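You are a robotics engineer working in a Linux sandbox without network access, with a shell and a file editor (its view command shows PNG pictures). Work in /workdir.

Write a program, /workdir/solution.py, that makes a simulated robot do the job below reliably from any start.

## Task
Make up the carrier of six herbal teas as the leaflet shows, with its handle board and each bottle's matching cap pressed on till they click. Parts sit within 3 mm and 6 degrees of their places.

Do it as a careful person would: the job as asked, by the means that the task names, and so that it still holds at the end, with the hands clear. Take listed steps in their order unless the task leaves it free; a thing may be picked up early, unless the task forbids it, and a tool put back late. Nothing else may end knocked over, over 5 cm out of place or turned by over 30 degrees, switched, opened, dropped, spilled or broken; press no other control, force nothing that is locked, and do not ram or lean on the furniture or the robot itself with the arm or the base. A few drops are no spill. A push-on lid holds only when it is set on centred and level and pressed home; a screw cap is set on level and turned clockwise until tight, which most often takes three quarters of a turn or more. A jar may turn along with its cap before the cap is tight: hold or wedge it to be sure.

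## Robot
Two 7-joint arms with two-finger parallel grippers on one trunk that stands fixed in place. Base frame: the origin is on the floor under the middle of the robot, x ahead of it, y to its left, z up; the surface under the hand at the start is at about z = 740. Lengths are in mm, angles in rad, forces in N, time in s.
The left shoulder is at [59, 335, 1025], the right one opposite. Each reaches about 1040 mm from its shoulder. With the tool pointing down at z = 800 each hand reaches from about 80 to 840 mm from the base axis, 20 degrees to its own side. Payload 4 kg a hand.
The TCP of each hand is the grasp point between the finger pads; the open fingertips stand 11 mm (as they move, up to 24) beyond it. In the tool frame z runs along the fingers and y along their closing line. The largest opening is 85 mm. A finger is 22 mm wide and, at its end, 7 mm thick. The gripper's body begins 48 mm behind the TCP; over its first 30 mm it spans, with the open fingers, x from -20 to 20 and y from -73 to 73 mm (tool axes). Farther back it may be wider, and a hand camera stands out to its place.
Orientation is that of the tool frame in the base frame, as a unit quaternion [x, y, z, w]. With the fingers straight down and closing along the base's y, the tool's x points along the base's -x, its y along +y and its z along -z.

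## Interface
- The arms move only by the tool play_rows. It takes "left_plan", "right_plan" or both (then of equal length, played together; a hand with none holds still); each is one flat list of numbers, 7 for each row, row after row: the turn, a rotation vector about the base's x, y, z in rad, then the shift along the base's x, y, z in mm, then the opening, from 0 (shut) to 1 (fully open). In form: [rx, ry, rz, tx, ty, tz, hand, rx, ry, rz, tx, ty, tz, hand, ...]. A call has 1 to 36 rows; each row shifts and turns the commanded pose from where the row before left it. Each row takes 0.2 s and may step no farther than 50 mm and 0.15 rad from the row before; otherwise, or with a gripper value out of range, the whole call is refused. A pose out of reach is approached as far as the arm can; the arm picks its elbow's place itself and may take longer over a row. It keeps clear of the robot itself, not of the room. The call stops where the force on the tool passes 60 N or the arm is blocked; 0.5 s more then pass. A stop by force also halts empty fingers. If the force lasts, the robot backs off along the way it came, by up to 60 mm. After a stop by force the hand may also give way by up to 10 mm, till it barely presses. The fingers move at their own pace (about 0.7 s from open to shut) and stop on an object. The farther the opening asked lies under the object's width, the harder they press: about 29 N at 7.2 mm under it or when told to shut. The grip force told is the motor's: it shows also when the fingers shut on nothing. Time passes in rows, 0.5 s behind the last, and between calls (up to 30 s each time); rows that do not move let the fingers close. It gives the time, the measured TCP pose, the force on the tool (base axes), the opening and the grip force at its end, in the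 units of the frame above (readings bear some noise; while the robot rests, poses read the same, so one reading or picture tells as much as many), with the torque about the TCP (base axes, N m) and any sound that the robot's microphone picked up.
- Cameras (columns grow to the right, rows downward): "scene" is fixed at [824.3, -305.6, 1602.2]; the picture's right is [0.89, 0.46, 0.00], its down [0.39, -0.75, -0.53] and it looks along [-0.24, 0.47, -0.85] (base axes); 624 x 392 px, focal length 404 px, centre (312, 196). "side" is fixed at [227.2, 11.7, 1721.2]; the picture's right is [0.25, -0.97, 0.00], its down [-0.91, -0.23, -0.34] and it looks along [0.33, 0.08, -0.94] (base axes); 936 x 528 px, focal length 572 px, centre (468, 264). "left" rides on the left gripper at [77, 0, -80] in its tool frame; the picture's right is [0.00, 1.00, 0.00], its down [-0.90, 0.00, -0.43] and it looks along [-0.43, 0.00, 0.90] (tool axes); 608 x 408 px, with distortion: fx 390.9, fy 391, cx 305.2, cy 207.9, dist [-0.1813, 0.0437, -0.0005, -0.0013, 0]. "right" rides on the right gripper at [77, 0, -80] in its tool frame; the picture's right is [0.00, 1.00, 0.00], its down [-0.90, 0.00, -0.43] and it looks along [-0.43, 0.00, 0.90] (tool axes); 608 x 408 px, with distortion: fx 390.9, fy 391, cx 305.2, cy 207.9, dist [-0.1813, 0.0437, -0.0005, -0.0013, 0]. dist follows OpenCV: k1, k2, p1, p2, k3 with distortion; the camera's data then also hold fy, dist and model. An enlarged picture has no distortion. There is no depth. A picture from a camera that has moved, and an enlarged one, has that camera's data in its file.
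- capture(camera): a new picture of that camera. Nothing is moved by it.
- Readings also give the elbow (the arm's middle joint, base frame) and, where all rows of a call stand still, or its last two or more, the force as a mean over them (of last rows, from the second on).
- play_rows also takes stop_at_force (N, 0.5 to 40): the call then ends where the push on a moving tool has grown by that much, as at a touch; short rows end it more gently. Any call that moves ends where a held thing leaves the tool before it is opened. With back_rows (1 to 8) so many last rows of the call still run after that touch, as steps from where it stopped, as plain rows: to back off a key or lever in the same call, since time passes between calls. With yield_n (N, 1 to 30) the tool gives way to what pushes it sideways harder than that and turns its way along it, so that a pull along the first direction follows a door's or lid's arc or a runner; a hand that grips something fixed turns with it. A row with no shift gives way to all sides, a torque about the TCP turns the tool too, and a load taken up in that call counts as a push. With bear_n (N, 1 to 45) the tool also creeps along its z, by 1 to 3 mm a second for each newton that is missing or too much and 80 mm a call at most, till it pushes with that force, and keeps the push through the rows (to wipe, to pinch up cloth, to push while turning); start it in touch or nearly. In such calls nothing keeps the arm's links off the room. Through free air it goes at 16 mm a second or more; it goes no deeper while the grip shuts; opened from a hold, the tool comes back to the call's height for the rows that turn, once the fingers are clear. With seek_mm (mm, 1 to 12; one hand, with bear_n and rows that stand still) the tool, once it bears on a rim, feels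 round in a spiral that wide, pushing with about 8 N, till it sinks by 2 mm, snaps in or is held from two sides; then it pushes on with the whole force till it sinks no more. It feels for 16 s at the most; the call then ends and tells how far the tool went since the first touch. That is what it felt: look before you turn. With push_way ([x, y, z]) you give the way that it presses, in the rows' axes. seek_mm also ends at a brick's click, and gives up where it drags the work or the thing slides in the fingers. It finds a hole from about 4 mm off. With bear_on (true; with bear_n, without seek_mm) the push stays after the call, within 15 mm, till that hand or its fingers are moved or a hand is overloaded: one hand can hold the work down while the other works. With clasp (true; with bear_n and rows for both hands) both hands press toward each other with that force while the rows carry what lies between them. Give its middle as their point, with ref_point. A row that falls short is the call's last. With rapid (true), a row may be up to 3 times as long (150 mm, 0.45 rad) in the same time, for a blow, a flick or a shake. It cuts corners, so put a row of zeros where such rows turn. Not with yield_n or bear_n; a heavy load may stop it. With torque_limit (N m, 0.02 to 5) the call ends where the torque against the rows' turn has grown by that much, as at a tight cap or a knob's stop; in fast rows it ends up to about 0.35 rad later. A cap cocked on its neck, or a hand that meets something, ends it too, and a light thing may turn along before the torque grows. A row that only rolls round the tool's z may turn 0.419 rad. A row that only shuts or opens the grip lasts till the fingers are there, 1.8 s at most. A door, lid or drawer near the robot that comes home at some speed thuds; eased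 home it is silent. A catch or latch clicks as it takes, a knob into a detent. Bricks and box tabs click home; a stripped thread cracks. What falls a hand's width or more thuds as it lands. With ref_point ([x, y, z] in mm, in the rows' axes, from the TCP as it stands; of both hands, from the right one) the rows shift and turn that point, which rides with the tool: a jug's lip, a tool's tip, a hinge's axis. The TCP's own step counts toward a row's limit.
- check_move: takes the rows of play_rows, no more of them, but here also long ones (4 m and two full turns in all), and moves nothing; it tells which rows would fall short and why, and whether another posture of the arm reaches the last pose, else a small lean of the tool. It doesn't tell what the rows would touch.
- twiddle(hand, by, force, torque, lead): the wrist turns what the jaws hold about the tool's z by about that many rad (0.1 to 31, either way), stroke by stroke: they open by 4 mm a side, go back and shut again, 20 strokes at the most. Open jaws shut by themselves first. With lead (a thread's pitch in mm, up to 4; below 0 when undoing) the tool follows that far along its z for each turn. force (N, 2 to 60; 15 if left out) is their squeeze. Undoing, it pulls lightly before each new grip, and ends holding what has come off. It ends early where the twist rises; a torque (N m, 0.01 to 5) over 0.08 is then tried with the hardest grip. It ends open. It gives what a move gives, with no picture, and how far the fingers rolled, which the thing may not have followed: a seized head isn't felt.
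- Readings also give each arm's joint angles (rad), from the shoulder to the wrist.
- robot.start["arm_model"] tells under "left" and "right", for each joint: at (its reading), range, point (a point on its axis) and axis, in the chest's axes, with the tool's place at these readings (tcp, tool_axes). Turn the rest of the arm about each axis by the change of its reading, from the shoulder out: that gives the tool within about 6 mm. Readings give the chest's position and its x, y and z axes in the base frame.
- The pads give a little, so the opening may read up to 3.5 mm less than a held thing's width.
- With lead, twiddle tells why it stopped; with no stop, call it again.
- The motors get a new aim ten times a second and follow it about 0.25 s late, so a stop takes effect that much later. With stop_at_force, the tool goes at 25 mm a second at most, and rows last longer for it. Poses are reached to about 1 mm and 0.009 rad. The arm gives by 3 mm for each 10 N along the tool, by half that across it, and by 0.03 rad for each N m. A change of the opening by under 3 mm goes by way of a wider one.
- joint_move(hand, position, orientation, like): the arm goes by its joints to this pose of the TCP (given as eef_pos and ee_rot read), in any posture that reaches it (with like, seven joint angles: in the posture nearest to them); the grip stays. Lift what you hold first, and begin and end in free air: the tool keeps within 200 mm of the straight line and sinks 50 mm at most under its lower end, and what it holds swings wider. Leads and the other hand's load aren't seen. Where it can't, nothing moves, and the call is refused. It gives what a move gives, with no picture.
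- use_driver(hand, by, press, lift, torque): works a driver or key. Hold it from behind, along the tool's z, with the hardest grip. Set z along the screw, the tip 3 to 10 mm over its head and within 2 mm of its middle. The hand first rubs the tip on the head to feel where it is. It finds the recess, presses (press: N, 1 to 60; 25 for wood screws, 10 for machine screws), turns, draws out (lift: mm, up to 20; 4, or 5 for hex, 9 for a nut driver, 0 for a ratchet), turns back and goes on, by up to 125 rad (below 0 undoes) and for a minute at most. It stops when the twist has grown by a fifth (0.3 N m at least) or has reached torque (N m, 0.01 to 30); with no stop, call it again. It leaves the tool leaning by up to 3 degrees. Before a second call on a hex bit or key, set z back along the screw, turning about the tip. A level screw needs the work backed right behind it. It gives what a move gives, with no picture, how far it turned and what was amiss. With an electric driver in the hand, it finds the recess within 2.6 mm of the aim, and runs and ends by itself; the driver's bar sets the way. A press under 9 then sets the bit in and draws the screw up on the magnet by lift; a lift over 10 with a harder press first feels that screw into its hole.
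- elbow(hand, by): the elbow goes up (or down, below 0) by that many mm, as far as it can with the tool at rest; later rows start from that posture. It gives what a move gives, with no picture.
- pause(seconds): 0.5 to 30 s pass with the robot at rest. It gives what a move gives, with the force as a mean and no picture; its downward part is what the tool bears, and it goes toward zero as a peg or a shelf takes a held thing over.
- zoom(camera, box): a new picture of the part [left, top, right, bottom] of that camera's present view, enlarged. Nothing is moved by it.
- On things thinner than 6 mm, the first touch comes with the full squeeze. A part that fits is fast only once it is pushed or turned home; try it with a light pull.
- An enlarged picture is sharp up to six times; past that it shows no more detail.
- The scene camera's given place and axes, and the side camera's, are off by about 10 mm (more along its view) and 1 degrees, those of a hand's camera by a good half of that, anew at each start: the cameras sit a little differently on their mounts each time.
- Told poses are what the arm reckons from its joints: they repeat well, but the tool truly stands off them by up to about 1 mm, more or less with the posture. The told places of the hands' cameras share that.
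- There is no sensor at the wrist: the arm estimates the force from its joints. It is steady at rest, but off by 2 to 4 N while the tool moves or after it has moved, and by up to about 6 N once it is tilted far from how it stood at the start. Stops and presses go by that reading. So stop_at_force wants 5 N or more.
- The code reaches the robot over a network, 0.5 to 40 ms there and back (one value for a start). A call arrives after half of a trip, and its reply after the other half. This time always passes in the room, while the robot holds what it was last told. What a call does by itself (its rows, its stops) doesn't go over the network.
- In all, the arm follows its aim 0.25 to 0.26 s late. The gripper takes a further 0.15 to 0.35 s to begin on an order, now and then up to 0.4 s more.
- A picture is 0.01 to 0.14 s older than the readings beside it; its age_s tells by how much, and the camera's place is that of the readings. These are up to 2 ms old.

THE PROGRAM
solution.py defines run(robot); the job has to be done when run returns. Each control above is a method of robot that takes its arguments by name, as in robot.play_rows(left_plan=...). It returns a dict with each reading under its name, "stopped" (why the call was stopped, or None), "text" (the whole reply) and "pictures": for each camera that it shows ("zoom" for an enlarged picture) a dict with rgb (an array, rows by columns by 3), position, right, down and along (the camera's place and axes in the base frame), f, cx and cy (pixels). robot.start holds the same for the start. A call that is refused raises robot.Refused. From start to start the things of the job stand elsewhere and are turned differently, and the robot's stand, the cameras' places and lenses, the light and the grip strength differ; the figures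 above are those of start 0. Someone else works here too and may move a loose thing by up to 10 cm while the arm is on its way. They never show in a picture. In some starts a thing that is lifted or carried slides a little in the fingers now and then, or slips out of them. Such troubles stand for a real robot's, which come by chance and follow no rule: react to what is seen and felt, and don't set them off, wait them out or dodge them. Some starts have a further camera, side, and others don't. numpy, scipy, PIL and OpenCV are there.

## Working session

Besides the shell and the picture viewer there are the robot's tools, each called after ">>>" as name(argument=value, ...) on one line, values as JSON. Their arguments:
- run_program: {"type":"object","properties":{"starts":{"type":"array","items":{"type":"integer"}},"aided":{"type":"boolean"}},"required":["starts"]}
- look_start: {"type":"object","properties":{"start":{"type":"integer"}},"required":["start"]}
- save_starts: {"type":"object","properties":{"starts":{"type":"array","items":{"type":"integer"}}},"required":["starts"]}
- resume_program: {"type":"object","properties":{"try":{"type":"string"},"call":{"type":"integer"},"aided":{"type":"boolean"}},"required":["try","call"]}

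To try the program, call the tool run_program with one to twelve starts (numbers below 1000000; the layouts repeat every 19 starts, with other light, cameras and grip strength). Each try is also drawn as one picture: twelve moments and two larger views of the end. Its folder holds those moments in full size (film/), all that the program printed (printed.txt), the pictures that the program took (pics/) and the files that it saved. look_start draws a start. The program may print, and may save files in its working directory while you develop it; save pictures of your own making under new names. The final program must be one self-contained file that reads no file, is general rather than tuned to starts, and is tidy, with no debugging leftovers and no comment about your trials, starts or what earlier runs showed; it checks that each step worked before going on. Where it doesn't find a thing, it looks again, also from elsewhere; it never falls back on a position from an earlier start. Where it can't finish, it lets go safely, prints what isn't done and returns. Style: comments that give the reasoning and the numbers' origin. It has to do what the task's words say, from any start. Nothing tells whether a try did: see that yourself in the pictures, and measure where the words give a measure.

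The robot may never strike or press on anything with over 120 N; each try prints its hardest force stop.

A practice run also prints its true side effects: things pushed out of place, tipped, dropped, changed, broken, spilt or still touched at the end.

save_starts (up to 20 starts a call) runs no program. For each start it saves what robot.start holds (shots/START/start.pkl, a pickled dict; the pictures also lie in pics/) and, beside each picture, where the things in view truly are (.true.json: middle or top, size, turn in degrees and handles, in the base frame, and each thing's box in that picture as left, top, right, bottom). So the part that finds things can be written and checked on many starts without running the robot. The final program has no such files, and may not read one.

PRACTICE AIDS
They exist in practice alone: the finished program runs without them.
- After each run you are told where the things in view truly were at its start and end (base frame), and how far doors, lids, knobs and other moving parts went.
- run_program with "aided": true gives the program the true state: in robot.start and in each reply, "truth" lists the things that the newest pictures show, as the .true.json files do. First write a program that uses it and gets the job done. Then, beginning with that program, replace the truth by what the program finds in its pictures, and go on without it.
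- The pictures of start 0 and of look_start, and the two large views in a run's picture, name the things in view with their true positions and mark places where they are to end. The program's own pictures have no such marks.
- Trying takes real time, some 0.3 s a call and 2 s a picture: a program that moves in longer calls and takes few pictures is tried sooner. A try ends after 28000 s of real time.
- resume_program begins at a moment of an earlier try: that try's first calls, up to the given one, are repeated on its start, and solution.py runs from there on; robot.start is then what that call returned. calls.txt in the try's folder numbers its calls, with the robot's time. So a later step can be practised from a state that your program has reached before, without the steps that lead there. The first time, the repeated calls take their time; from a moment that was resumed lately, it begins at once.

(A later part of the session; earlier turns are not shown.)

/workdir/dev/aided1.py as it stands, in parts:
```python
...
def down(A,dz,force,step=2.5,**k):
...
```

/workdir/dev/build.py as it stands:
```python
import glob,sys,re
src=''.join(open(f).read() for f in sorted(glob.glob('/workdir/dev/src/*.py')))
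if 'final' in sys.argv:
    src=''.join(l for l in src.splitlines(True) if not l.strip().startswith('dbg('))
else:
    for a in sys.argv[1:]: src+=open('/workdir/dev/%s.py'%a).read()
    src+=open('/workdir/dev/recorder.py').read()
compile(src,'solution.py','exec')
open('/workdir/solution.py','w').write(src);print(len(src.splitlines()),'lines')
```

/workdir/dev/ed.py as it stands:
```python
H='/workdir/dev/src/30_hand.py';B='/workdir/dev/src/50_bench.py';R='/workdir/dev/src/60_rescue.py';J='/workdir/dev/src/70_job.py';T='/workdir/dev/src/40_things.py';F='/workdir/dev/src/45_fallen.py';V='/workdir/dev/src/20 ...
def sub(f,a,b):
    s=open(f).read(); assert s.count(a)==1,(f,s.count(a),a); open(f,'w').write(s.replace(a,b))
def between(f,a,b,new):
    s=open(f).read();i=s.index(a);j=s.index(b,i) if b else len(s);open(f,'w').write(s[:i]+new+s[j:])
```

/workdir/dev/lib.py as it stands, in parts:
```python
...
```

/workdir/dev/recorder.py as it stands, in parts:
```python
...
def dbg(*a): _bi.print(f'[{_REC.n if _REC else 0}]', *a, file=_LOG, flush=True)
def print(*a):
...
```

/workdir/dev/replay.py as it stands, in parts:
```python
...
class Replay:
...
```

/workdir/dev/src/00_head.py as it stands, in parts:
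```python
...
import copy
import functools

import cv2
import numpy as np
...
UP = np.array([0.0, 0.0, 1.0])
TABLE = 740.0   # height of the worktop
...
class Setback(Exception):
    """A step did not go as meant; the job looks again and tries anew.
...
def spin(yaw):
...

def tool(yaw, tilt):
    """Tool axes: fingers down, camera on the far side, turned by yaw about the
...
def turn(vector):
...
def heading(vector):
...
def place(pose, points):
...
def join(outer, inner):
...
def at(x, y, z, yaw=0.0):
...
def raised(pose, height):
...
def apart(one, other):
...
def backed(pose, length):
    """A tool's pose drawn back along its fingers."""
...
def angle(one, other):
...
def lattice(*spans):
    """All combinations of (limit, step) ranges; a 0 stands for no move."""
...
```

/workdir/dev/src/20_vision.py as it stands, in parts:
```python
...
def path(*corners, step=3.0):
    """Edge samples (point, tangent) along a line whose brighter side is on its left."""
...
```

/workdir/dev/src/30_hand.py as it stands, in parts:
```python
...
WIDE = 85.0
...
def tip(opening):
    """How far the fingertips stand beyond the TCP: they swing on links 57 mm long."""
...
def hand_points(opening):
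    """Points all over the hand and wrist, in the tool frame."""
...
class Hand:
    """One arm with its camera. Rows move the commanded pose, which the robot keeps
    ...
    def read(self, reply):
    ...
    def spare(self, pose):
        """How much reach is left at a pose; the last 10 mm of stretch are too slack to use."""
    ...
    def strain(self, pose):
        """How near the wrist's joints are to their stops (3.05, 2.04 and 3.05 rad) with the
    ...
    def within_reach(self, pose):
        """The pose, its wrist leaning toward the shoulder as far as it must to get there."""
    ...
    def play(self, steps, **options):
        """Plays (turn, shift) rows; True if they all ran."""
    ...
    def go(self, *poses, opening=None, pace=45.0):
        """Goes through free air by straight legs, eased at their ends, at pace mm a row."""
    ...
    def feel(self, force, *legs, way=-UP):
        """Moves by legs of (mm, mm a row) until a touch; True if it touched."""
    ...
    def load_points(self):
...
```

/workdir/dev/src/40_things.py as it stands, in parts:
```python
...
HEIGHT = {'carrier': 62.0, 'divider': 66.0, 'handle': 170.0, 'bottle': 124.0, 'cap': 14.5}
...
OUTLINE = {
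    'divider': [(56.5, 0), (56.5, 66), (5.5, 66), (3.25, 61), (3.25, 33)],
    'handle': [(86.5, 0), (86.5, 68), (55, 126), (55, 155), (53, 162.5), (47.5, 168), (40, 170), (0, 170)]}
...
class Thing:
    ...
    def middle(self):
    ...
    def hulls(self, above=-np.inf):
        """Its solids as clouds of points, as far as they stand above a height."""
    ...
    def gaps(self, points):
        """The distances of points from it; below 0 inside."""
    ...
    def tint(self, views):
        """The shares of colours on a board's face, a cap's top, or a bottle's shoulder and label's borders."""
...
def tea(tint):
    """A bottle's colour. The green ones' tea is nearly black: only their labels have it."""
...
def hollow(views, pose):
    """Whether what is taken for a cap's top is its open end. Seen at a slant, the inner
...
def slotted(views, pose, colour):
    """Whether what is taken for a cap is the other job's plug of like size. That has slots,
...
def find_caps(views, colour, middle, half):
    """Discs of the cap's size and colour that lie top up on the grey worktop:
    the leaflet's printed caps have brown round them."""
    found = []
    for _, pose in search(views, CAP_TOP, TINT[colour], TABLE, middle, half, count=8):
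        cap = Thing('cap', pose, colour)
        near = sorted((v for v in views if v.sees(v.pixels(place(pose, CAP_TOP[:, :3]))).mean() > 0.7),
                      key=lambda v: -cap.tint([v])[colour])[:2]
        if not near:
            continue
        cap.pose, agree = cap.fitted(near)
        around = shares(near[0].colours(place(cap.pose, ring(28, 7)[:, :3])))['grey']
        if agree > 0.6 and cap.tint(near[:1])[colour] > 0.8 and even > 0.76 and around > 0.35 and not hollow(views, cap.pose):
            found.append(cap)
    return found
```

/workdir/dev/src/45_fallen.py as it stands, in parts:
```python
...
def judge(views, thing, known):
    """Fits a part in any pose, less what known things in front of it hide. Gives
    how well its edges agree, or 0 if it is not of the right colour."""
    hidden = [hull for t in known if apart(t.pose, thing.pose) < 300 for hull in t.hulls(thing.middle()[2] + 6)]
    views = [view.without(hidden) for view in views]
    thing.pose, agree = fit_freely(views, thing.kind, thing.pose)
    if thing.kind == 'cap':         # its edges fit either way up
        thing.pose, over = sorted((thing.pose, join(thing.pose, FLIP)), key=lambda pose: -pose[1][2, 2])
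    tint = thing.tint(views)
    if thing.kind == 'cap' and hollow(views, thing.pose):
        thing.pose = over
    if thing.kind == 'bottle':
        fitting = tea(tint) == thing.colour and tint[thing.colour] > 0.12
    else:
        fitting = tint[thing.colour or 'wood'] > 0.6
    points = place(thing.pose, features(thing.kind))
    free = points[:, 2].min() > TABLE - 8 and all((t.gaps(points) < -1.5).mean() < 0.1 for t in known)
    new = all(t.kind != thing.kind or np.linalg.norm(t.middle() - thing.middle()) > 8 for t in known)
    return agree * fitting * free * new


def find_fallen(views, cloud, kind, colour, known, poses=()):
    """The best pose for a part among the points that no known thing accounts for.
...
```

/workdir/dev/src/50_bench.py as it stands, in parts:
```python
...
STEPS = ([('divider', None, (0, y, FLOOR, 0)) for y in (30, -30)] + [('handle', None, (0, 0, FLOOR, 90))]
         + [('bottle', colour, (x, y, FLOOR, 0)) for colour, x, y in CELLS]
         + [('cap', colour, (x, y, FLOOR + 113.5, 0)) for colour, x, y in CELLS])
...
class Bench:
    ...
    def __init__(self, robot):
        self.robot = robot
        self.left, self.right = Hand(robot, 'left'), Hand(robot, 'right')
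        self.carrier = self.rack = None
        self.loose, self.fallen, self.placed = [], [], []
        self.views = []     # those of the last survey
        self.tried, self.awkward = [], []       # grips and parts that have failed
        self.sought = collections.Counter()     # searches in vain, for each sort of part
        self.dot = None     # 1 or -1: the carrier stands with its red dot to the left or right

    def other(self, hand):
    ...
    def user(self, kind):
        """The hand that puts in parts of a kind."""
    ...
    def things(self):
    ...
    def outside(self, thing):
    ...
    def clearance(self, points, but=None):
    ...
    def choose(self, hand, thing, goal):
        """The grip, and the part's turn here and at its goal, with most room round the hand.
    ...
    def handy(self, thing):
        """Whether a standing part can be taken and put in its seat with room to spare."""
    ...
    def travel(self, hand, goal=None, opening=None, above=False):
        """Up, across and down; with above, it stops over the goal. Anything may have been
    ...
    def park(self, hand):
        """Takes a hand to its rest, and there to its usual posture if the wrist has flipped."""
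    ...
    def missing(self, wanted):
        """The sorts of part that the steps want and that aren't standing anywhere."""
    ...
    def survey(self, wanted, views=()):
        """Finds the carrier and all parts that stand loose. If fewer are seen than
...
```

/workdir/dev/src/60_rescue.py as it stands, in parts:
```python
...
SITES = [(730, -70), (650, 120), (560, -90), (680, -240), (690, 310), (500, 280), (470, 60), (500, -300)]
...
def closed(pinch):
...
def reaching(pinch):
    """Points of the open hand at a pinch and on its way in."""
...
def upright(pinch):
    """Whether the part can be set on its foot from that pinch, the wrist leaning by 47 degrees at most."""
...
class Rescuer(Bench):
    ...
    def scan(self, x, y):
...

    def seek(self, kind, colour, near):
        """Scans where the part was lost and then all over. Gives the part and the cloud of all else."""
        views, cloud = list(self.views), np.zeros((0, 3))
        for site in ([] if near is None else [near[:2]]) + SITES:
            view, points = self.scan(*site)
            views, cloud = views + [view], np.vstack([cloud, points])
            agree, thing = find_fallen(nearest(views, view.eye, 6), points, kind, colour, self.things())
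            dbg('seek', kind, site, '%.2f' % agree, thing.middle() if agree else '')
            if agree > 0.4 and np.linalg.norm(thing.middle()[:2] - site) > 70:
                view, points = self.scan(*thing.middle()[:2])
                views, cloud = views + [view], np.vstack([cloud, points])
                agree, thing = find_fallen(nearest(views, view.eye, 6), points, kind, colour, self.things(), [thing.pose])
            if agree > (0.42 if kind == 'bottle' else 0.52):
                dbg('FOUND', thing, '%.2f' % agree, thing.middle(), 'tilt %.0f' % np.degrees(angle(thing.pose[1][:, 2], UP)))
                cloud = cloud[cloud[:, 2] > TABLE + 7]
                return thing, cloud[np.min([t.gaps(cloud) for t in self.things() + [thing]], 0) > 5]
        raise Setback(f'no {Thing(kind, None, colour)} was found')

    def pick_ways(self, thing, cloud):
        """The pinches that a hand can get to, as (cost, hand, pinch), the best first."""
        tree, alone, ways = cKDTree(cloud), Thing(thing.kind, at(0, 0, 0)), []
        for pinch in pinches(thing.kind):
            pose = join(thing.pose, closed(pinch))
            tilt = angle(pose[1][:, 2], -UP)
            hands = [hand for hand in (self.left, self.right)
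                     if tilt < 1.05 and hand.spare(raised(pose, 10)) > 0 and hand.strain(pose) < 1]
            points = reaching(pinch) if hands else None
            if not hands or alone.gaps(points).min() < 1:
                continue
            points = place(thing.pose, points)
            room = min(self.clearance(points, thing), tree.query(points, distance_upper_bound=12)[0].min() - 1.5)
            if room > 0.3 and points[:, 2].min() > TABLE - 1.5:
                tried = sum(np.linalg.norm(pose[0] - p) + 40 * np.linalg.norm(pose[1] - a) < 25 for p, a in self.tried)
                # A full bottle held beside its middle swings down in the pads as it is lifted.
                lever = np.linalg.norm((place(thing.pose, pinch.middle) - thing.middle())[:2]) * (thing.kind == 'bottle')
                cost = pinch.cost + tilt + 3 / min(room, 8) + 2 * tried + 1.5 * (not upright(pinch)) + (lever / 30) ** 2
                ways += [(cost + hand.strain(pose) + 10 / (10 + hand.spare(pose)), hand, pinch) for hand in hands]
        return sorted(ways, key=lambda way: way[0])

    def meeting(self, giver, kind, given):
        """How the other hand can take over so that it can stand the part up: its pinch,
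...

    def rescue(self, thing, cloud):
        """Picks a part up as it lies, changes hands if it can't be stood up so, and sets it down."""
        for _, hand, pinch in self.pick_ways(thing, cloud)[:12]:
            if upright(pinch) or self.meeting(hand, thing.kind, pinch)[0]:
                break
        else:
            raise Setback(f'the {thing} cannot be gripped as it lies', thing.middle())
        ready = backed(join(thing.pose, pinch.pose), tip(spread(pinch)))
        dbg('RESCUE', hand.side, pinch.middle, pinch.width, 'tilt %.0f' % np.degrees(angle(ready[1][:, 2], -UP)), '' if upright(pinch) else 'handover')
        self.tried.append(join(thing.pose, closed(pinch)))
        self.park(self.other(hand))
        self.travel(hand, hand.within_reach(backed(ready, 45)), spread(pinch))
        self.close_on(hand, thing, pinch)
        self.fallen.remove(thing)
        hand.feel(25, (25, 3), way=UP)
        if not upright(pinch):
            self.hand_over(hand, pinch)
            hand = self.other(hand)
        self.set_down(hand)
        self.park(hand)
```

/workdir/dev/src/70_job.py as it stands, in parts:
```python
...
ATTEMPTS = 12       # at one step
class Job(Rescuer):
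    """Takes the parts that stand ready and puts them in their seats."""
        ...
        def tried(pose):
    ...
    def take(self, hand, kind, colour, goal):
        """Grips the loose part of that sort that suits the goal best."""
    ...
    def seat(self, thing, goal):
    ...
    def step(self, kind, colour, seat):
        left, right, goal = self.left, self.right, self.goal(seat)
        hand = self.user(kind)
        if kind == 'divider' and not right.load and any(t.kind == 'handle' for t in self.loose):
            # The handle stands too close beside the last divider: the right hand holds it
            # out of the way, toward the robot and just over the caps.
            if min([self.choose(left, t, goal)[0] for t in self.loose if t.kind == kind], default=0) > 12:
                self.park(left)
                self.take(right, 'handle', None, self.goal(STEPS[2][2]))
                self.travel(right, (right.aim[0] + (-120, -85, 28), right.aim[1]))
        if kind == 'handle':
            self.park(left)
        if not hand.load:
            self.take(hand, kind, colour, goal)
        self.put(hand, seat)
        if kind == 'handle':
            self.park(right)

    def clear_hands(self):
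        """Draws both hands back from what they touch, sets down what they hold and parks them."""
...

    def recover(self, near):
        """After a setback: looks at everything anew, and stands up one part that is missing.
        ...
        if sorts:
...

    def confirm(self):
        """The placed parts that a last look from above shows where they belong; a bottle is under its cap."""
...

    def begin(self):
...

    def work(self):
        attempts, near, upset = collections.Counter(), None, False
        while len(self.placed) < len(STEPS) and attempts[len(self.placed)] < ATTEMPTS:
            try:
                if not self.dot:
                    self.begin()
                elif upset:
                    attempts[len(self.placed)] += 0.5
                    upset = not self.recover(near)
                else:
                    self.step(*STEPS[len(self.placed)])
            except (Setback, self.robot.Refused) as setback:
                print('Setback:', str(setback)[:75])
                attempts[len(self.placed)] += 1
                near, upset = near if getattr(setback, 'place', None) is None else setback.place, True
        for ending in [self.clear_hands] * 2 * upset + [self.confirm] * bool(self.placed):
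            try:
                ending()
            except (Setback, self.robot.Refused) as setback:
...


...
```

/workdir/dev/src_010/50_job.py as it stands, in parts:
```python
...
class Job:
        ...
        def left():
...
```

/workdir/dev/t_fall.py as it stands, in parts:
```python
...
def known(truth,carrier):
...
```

```bash
cd /workdir/dev && cat > /tmp/e.py <<'E'
import sys;sys.path.insert(0,'/workdir/dev')
from ed import *
sub(T,'''        if agree > 0.6 and cap.tint(near[:1])[colour] > 0.8 and even > 0.76 and around > 0.35 and not hollow(views, cap.pose):
''','''        if (agree > 0.6 and cap.tint(near[:1])[colour] > 0.8 and around > 0.35
                and not hollow(views, cap.pose) and not slotted(views, cap.pose, colour)):
''')
between(F,"    if thing.kind == 'cap' and hollow(views, thing.pose):","    points = place(thing.pose, features","""    fitting = tint[thing.colour or 'wood'] > 0.6
    if thing.kind == 'cap' and hollow(views, thing.pose):
        thing.pose = over
    elif thing.kind == 'cap':
        fitting &= not slotted(views, thing.pose, thing.colour)
    elif thing.kind == 'bottle':    # in a cell of the carrier, the first known thing, its label is hidden
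        fitting = tea(tint) == thing.colour and (tint[thing.colour] > 0.12 or known[0].gaps(thing.pose[0]) < 4)
""")
sub(B,'''        self.tried, self.awkward = [], []       # grips and parts that have failed
        self.sought = collections.Counter()     # searches in vain, for each sort of part
''','''        self.tried = []     # grips on fallen parts: the tool's pose, the part's middle
        self.awkward = []   # standing parts, once for each time that they could not be taken
        self.lost = None    # where a part was last seen or felt
        self.vain = 0       # searches of the whole worktop that found nothing
''')
between(R,'    def seek(self','            view, points = self.scan(*site)','''    def seek(self, kind, colour):
        """Scans where a part was lost and then all over, each time from other places.
        Gives the part and the cloud of all else."""
        views, cloud = list(self.views), np.zeros((0, 3))
        for site in ([] if self.lost is None else [self.lost[:2]]) + SITES:
            site = np.add(site, ((0, 0), (-35, 55), (35, -55))[self.vain % 3])
''')
sub(R,'''        raise Setback(f'no {Thing(kind, None, colour)} was found')''','''        self.vain += 1
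        raise Setback(f'no {Thing(kind, None, colour)} was found')''')
sub(R,'''                tried = sum(np.linalg.norm(pose[0] - p) + 40 * np.linalg.norm(pose[1] - a) < 25 for p, a in self.tried)
''','''                tried = sum(np.linalg.norm(pose[0] - p) + 40 * np.linalg.norm(pose[1] - a) < 25
                            for (p, a), _ in self.tried)
''')
between(R,'    def rescue(self','        ready = backed(join(thing.pose, pinch.pose)','''    def best_way(self, thing, cloud):
        """The hand and pinch for a part, if there is one from which it can be stood up."""
        for _, hand, pinch in self.pick_ways(thing, cloud)[:12]:
            if upright(pinch) or self.meeting(hand, thing.kind, pinch)[0]:
                return hand, pinch
        return None, None

    def press_on(self, hand, tips, opening, force):
        """Brings the fingertips down on something by touch; tips is their pose on it."""
        self.park(self.other(hand))
        self.travel(hand, hand.within_reach(raised(backed(tips, tip(opening)), 25)), opening)
        return hand.feel(force, (12, 3), (26, 1.0))

    def draw_aside(self, thing, cloud):
        """Draws a part toward open worktop with the fingertips pressed on its top.
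        It may shove caps on its way, but nothing else."""
        body, board = place(thing.pose, thing.points()), thing.kind in OUTLINE
        others = [t for t in self.things() if t is not thing and t.kind != 'cap']
        tree = cKDTree(cloud)
        plan = cKDTree(np.vstack([cloud] + [hull for t in others for hull in t.hulls()])[:, :2])

        def hits(points):
            return ((np.min([t.gaps(points) for t in others], 0) < -2) | (tree.query(points)[0] < 2.5)).sum()

        def crowding(shift):
            x, y, _ = thing.middle() + shift
            afar = max(0, abs(x - 580) - 120) + max(0, abs(y - 100) - 280)      # from where the hands work well
            return np.exp(-plan.query((body + shift)[:, :2])[0] / 25).mean() + (afar + np.linalg.norm(shift) / 3) / 300

        opening, at_first = 30 * board, hits(body)
        tops = thing.middle() + np.outer((0, 35, -35) if board else (0,), thing.pose[1][:, 0])
        tops[:, 2] = [body[np.linalg.norm((body - top)[:, :2], axis=1) < 22, 2].max() for top in tops]
        grips = [(hand, (top, tool(yaw, tilt))) for top in tops for tilt in (5, 15, 25, 35)
                 for yaw in (0, -30, 30, -60, 60) for hand in (self.left, self.right)]
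        for shift in sorted((s for s in lattice((120, 15), (120, 15), 0) if np.linalg.norm(s) > 25), key=crowding):
            way = np.outer(np.linspace(0, 1, int(np.linalg.norm(shift) / 5)), shift)
            if any(hits(body + s) > at_first + 2 for s in way):
                continue
            for hand, tips in grips:
                poses = [backed((tips[0] + s, tips[1]), tip(opening)) for s in way[::-3].tolist() + [0]]
                if all(hand.spare(raised(pose, 25)) > 0 and hand.strain(pose) < 1 for pose in poses):
                    points = np.vstack([place(raised(pose, 7), hand_points(opening)) for pose in poses])
                    if self.clearance(points, thing) > 2 and tree.query(points)[0].min() > 3:
                        dbg('DRAW', hand.side, thing, tips[0], shift)
                        self.lost = thing.middle() + shift
                        if self.press_on(hand, tips, opening, 7):
                            hand.play([(np.zeros(3), shift / len(way))] * len(way), bear_n=8)
                        hand.aim, hand.moves = hand.pose, 1
                        hand.go(hand.within_reach(raised(hand.aim, 25)), pace=12)
                        return
        raise Setback(f'the {thing} cannot be gripped as it lies', thing.middle())

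    def make_room(self, thing, cloud):
        """Moves away a standing part that bars a pinch, or else the fallen part itself."""
        loose, self.loose = self.loose, []
        pinch = self.best_way(thing, cloud)[1]
        self.loose = loose
        if pinch and loose:
            points = place(thing.pose, reaching(pinch))
            barring = min(loose, key=lambda t: t.gaps(points).min())
            if barring.gaps(points).min() < 1 and self.best_way(barring, cloud)[1]:
                self.loose.remove(barring)
                self.fallen.append(barring)
                return self.rescue(barring, cloud)
        return self.draw_aside(thing, cloud)

    def rescue(self, thing, cloud):
        """Picks a part up as it lies, changes hands if it can't be stood up so, and sets it down.
        Two grips that failed at one place mean that something unseen is in the way."""
        hand, pinch = self.best_way(thing, cloud)
        if not pinch:
            return self.make_room(thing, cloud)
        if sum(np.linalg.norm(thing.middle() - middle) < 12 for _, middle in self.tried) % 3 == 2:
            self.tried.append((thing.pose, thing.middle()))
            return self.draw_aside(thing, cloud)
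''')
sub(R,"self.tried.append(join(thing.pose, closed(pinch)))","self.tried.append((join(thing.pose, closed(pinch)), thing.middle()))")
between(J,'    def recover(self','    def confirm','''    def dropped_home(self, thing, step):
        """Whether a part has dropped into the seat that was due. One that snaps in is pressed on."""
        goal, hand, snaps = self.goal(step[2]), self.user(thing.kind), thing.kind in ('handle', 'cap')
        if ((thing.kind, thing.colour) != step[:2] or angle(thing.pose[1][:, 2], UP) > 0.12
                or apart(thing.pose, goal) > 6 or not -6 < (thing.pose[0] - goal[0])[2] < 6 + 8 * snaps):
            return False
        if snaps:
            top = place(goal, (0, 0, HEIGHT[thing.kind]))
            self.press_on(hand, hand.within_reach(raised((top, tool(0, 0)), 4)), 0, 22)
            proud = place(hand.pose, hand_points(0))[:, 2].min() - top[2]
            dbg('PROUD', proud)
            hand.go(hand.within_reach(raised(hand.aim, 25)), pace=12)
            if proud > 3:
                return False
        self.seat(thing, goal)
        return True

    def recover(self):
        """After a setback: looks at everything anew, and stands up the part that is due if it is
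        missing; first of all the handle, which may lie on others. A part that twice could not
        be taken where it stands is moved to where there is room. True if nothing was amiss."""
        wanted = STEPS[len(self.placed):]
        self.clear_hands()
        self.survey(wanted)
        for thing in list(self.loose):
            if sum(apart(thing.pose, t.pose) < 12 for t in self.awkward) > 1:
                self.awkward = [t for t in self.awkward if apart(thing.pose, t.pose) >= 12]
                self.loose.remove(thing)
                self.lost = thing.pose[0]
        sorts = [sort for sort in self.missing(wanted) if sort[0] == 'handle'] + self.missing(wanted[:1])
        self.fallen = [t for t in self.fallen if (t.kind, t.colour) in set(self.missing(wanted)) - set(sorts[:1])]
        if not sorts:
            return True
        thing, cloud = self.seek(*sorts[0])
        if self.dropped_home(thing, wanted[0]):
            return False
        if (thing.kind in OUTLINE and abs(thing.pose[0][2] - TABLE - 9) < 13 and angle(thing.pose[1][:, 2], UP) < 0.04
                and self.outside(thing) and all(apart(thing.pose, t.pose) > 12 for t in self.retaken) and self.handy(thing)):
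            # It stands, but the survey only looks for boards where they stood before.
            self.retaken.append(thing)
            self.loose.append(Thing(thing.kind, at(*thing.pose[0], heading(thing.pose[1][:, 0]))))
        else:
            self.fallen.append(thing)
            self.rescue(thing, cloud)
        return False

''')
sub(B,"        self.lost = None ","        self.retaken = []   # boards that were found standing at a new place\n        self.lost = None ")
between(J,'    def work(self','        for ending in','''    def work(self):
        attempts, upset = collections.Counter(), False
        while len(self.placed) < len(STEPS) and attempts[len(self.placed)] < ATTEMPTS and self.vain < 3:
            try:
                if not self.dot:
                    self.begin()
                elif upset:
                    attempts[len(self.placed)] += 0.5
                    upset = not self.recover()
                else:
                    self.step(*STEPS[len(self.placed)])
            except (Setback, self.robot.Refused) as setback:
                print('Setback:', str(setback)[:75])
                attempts[len(self.placed)] += 1
                upset = True
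                if getattr(setback, 'place', None) is not None:
                    self.lost = setback.place
''')
sub(J,'''        if kind == 'handle':
            self.park(left)
''','''        if kind == 'handle':
            self.park(left)
            if right.load:      # it is raised over the free worktop, not beside the other job's things
                right.go((right.aim[0] + (0, 125, 0), right.aim[1]), pace=30)
''')
E
python /tmp/e.py && sed -n '/def step/,/def clear_hands/p' src/70_job.py
```

```text
    def step(self, kind, colour, seat):
        left, right, goal = self.left, self.right, self.goal(seat)
        hand = self.user(kind)
        if kind == 'divider' and not right.load and any(t.kind == 'handle' for t in self.loose):
            # The handle stands too close beside the last divider: the right hand holds it
            # out of the way, toward the robot and just over the caps.
            if min([self.choose(left, t, goal)[0] for t in self.loose if t.kind == kind], default=0) > 12:
                self.park(left)
                self.take(right, 'handle', None, self.goal(STEPS[2][2]))
                self.travel(right, (right.aim[0] + (-120, -85, 28), right.aim[1]))
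        if kind == 'handle':
            self.park(left)
            if right.load:      # it is raised over the free worktop, not beside the other job's things
                right.go((right.aim[0] + (0, 125, 0), right.aim[1]), pace=30)
        if not hand.load:
            self.take(hand, kind, colour, goal)
        self.put(hand, seat)
        if kind == 'handle':
            self.park(right)

    def clear_hands(self):
```

```bash
cd /workdir/dev && cat > /tmp/e.py <<'E'
import sys;sys.path.insert(0,'/workdir/dev')
from ed import *
between(J,"        if kind == 'divider' and not right.load","        if not hand.load:\n            self.take(hand, kind",'''        dividers = [t for t in self.loose if t.kind == 'divider']
        if kind == 'divider' and any(t.kind == 'handle' and apart(t.pose, d.pose) < 70 for t in self.loose for d in dividers):
            # The handle stands too close beside the last divider: the right hand holds it
            # out of the way, toward the robot and just over the caps.
            if min(self.choose(left, t, goal)[0] for t in dividers) > 12:
                self.park(left)
                self.take(right, 'handle', None, self.goal(STEPS[2][2]))
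                self.travel(right, (right.aim[0] + (-120, -85, 28), right.aim[1]))
        if kind == 'handle':
            self.park(left)
            back = right.aim[0] + (0, 125, 0), right.aim[1]     # it is not raised beside the other job's things
            if right.load and self.clearance(place(back, right.load_points())) > 12:
                right.go(back, pace=30)
''')
E
python /tmp/e.py
cat > drop.py <<'E'


# ---- development only: lets some things fall on their way
_play, _take, _init = Hand.play, Job.take, Job.__init__
_D = {'armed': {}, 'todo': [], 'rng': None}


def _init2(self, robot):
    _init(self, robot)
    _D['rng'] = rng = np.random.default_rng(int(abs(robot.start['pictures']['scene']['position'][0]) * 1000))
    _D['todo'] = [int(rng.choice(c)) for c in _CHOICES]
    dbg('TODO', _D['todo'])


def _take2(self, hand, kind, colour, goal):
    _take(self, hand, kind, colour, goal)
    n = 2 if kind == 'handle' else len(self.placed)
    _D['armed'].pop(hand.side, None)
    if n in _D['todo']:
        _D['todo'].remove(n)
        _D['armed'][hand.side] = hand.aim[0][2] + _D['rng'].uniform(*{'divider': (25, 85), 'handle': (20, 85)}.get(kind, (40, 150)))


def _play2(self, steps, **options):
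    z = _D['armed'].get(self.side)
    high = np.nonzero(self.aim[0][2] + np.cumsum([s[2] for _, s in steps]) > (z or 0))[0]
    if not (z and self.load and len(high)) or options:
        return _play(self, steps, **options)
    del _D['armed'][self.side]
    k = int(high[0]) + 1
    steps = steps[:k + 3] + [(np.zeros(3), np.zeros(3))] * 4
    w = (self.width + 4) / WIDE
    plan = [float(v) for i, (t, s) in enumerate(steps) for v in (*t, *s, w if k - 2 <= i < len(steps) - 2 else 0)]
    self.read(self.robot.play_rows(**{self.side + '_plan': plan}))
    dbg('DROP', self.load, k, len(steps), self.pose[0])
    self.aim, self.moves, load, self.load = self.pose, 1, self.load, None
    raise Setback(f'the {load} has slipped out', self.pose[0])


Hand.play, Job.take, Job.__init__ = _play2, _take2, _init2
_CHOICES = [(0, 1, 2), (0, 1, 2), range(3, 9), range(9, 15), range(9, 15)]
E
cat > boards.py <<'E'
_CHOICES = [(0,), (1,), (2,)]
_step = Job.step
class _End(BaseException): pass
def _step2(self, kind, colour, seat):
    if kind == 'bottle': raise _End()
    _step(self, kind, colour, seat)
Job.step = _step2
_run0 = run
def run(robot):
    try: _run0(robot)
    except _End: print('boards in')
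E
cd .. && python dev/build.py drop boards && cat > /tmp/c.py <<'E'
import sys;sys.path.insert(0,'/workdir/dev')
from replay import *
import lib
lib.dbg=lambda *a: print(*a) if a[0] in('DRAW','FOUND','RESCUE') else 0
# offline check of draw_aside planning on a made-up scene
r=Replay('/workdir/runs/015_start40',1);j=lib.Job(r)
j.carrier=Thing('carrier',at(650,115,740,7));j.rack=Thing('rack',at(749,-75,744));j.dot=1
j.loose=[Thing('divider',at(749,-75,744)),Thing('handle',at(749,-115,744)),Thing('cap',at(600,-34,740),'yellow')]
ax=spin(31)@turn((np.radians(93),0,0));th=Thing('divider',(np.array([758.5,4.8,745.5])-33*ax[:,2],ax));j.fallen=[th]
j.left.posture=j.left.joints;j.right.posture=j.right.joints
t=time.time()
try: j.rescue(th,np.array([[900.,0,800]]))
except Stop: pass
print(time.time()-t)
E
python /tmp/c.py
```

```text
1979 lines
DRAW left divider [ 758.5     4.8   749.15] [ 30.  45.   0.]
0.8313980102539062
```

```bash
cd /workdir/dev && cat > /tmp/e.py <<'E'
import sys;sys.path.insert(0,'/workdir/dev')
from ed import *
between(R,'    def draw_aside(self','    def make_room','''    def slides(self, thing, cloud, opening):
        """Ways to draw a part aside, as (hand, its fingertips' pose, shift), those that end on
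        open worktop first. It may shove caps on its way, but nothing else."""
        body, tree = place(thing.pose, thing.points()), cKDTree(cloud)
        others = [t for t in self.things() if t is not thing and t.kind != 'cap']
        plan = cKDTree(np.vstack([cloud] + [hull for t in others for hull in t.hulls()])[:, :2])

        def hits(points):
            return ((np.min([t.gaps(points) for t in others], 0) < -2) | (tree.query(points)[0] < 2.5)).sum()

        def crowding(shift):
            x, y, _ = thing.middle() + shift
            afar = max(0, abs(x - 580) - 120) + max(0, abs(y - 100) - 280)      # from where the hands work well
            return np.exp(-plan.query((body + shift)[:, :2])[0] / 25).mean() + (afar + np.linalg.norm(shift) / 3) / 300

        def can_draw(hand, tips, way):
            poses = [backed((tips[0] + s, tips[1]), tip(opening)) for s in (*way[::3], way[-1])]
            if any(hand.spare(raised(pose, 25)) < 0 or hand.strain(pose) > 1 for pose in poses):
                return False
            points = np.vstack([place(raised(pose, 7), hand_points(opening)) for pose in poses])
            return self.clearance(points, thing) > 2 and tree.query(points, distance_upper_bound=4)[0].min() > 3

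        tops = thing.middle() + np.outer((0, 35, -35) if thing.kind in OUTLINE else (0,), thing.pose[1][:, 0])
        tops[:, 2] = [body[np.linalg.norm((body - top)[:, :2], axis=1) < 22, 2].max() for top in tops]
        grips = [(hand, (top, tool(yaw, tilt))) for top in tops for tilt in (5, 15, 25, 35)
                 for yaw in (0, -30, 30, -60, 60) for hand in (self.left, self.right)]
        at_first = hits(body)
        for shift in sorted((s for s in lattice((135, 15), (135, 15), 0) if np.linalg.norm(s) > 25), key=crowding):
            way = np.outer(np.linspace(0, 1, int(np.linalg.norm(shift) / 5)), shift)
            if all(hits(body + s) <= at_first + 2 for s in way):
                yield from itertools.islice(((*grip, shift) for grip in grips if can_draw(*grip, way)), 1)

    def draw_aside(self, thing, cloud):
        """Draws a part, with the fingertips pressed on its top, to where it can be gripped."""
        opening, here = 30 * (thing.kind in OUTLINE), thing.pose
        ways = list(itertools.islice(self.slides(thing, cloud, opening), 30))
        if not ways:
            raise Setback(f'the {thing} cannot be gripped as it lies', thing.middle())
        for hand, tips, shift in ways + ways[:1]:
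            thing.pose = here[0] + shift, here[1]
            if self.pick_ways(thing, cloud):
                break
        dbg('DRAW', hand.side, thing, tips[0], shift, len(ways))
        self.lost = thing.middle()
        if self.press_on(hand, tips, opening, 7):
            rows = int(np.linalg.norm(shift) / 5)
            hand.play([(np.zeros(3), shift / rows)] * rows, bear_n=8)
            hand.aim, hand.moves = hand.pose, 1
        hand.go(hand.within_reach(raised(hand.aim, 25)), pace=12)

''')
sub(P,'import functools\n','import functools\nimport itertools\n')
E
python /tmp/e.py; python /tmp/c.py; cd ..; python dev/build.py drop boards
```

```text
DRAW left divider [ 758.5     4.8   749.15] [ 30.  45.   0.] 30
1.7777278423309326
1991 lines
```

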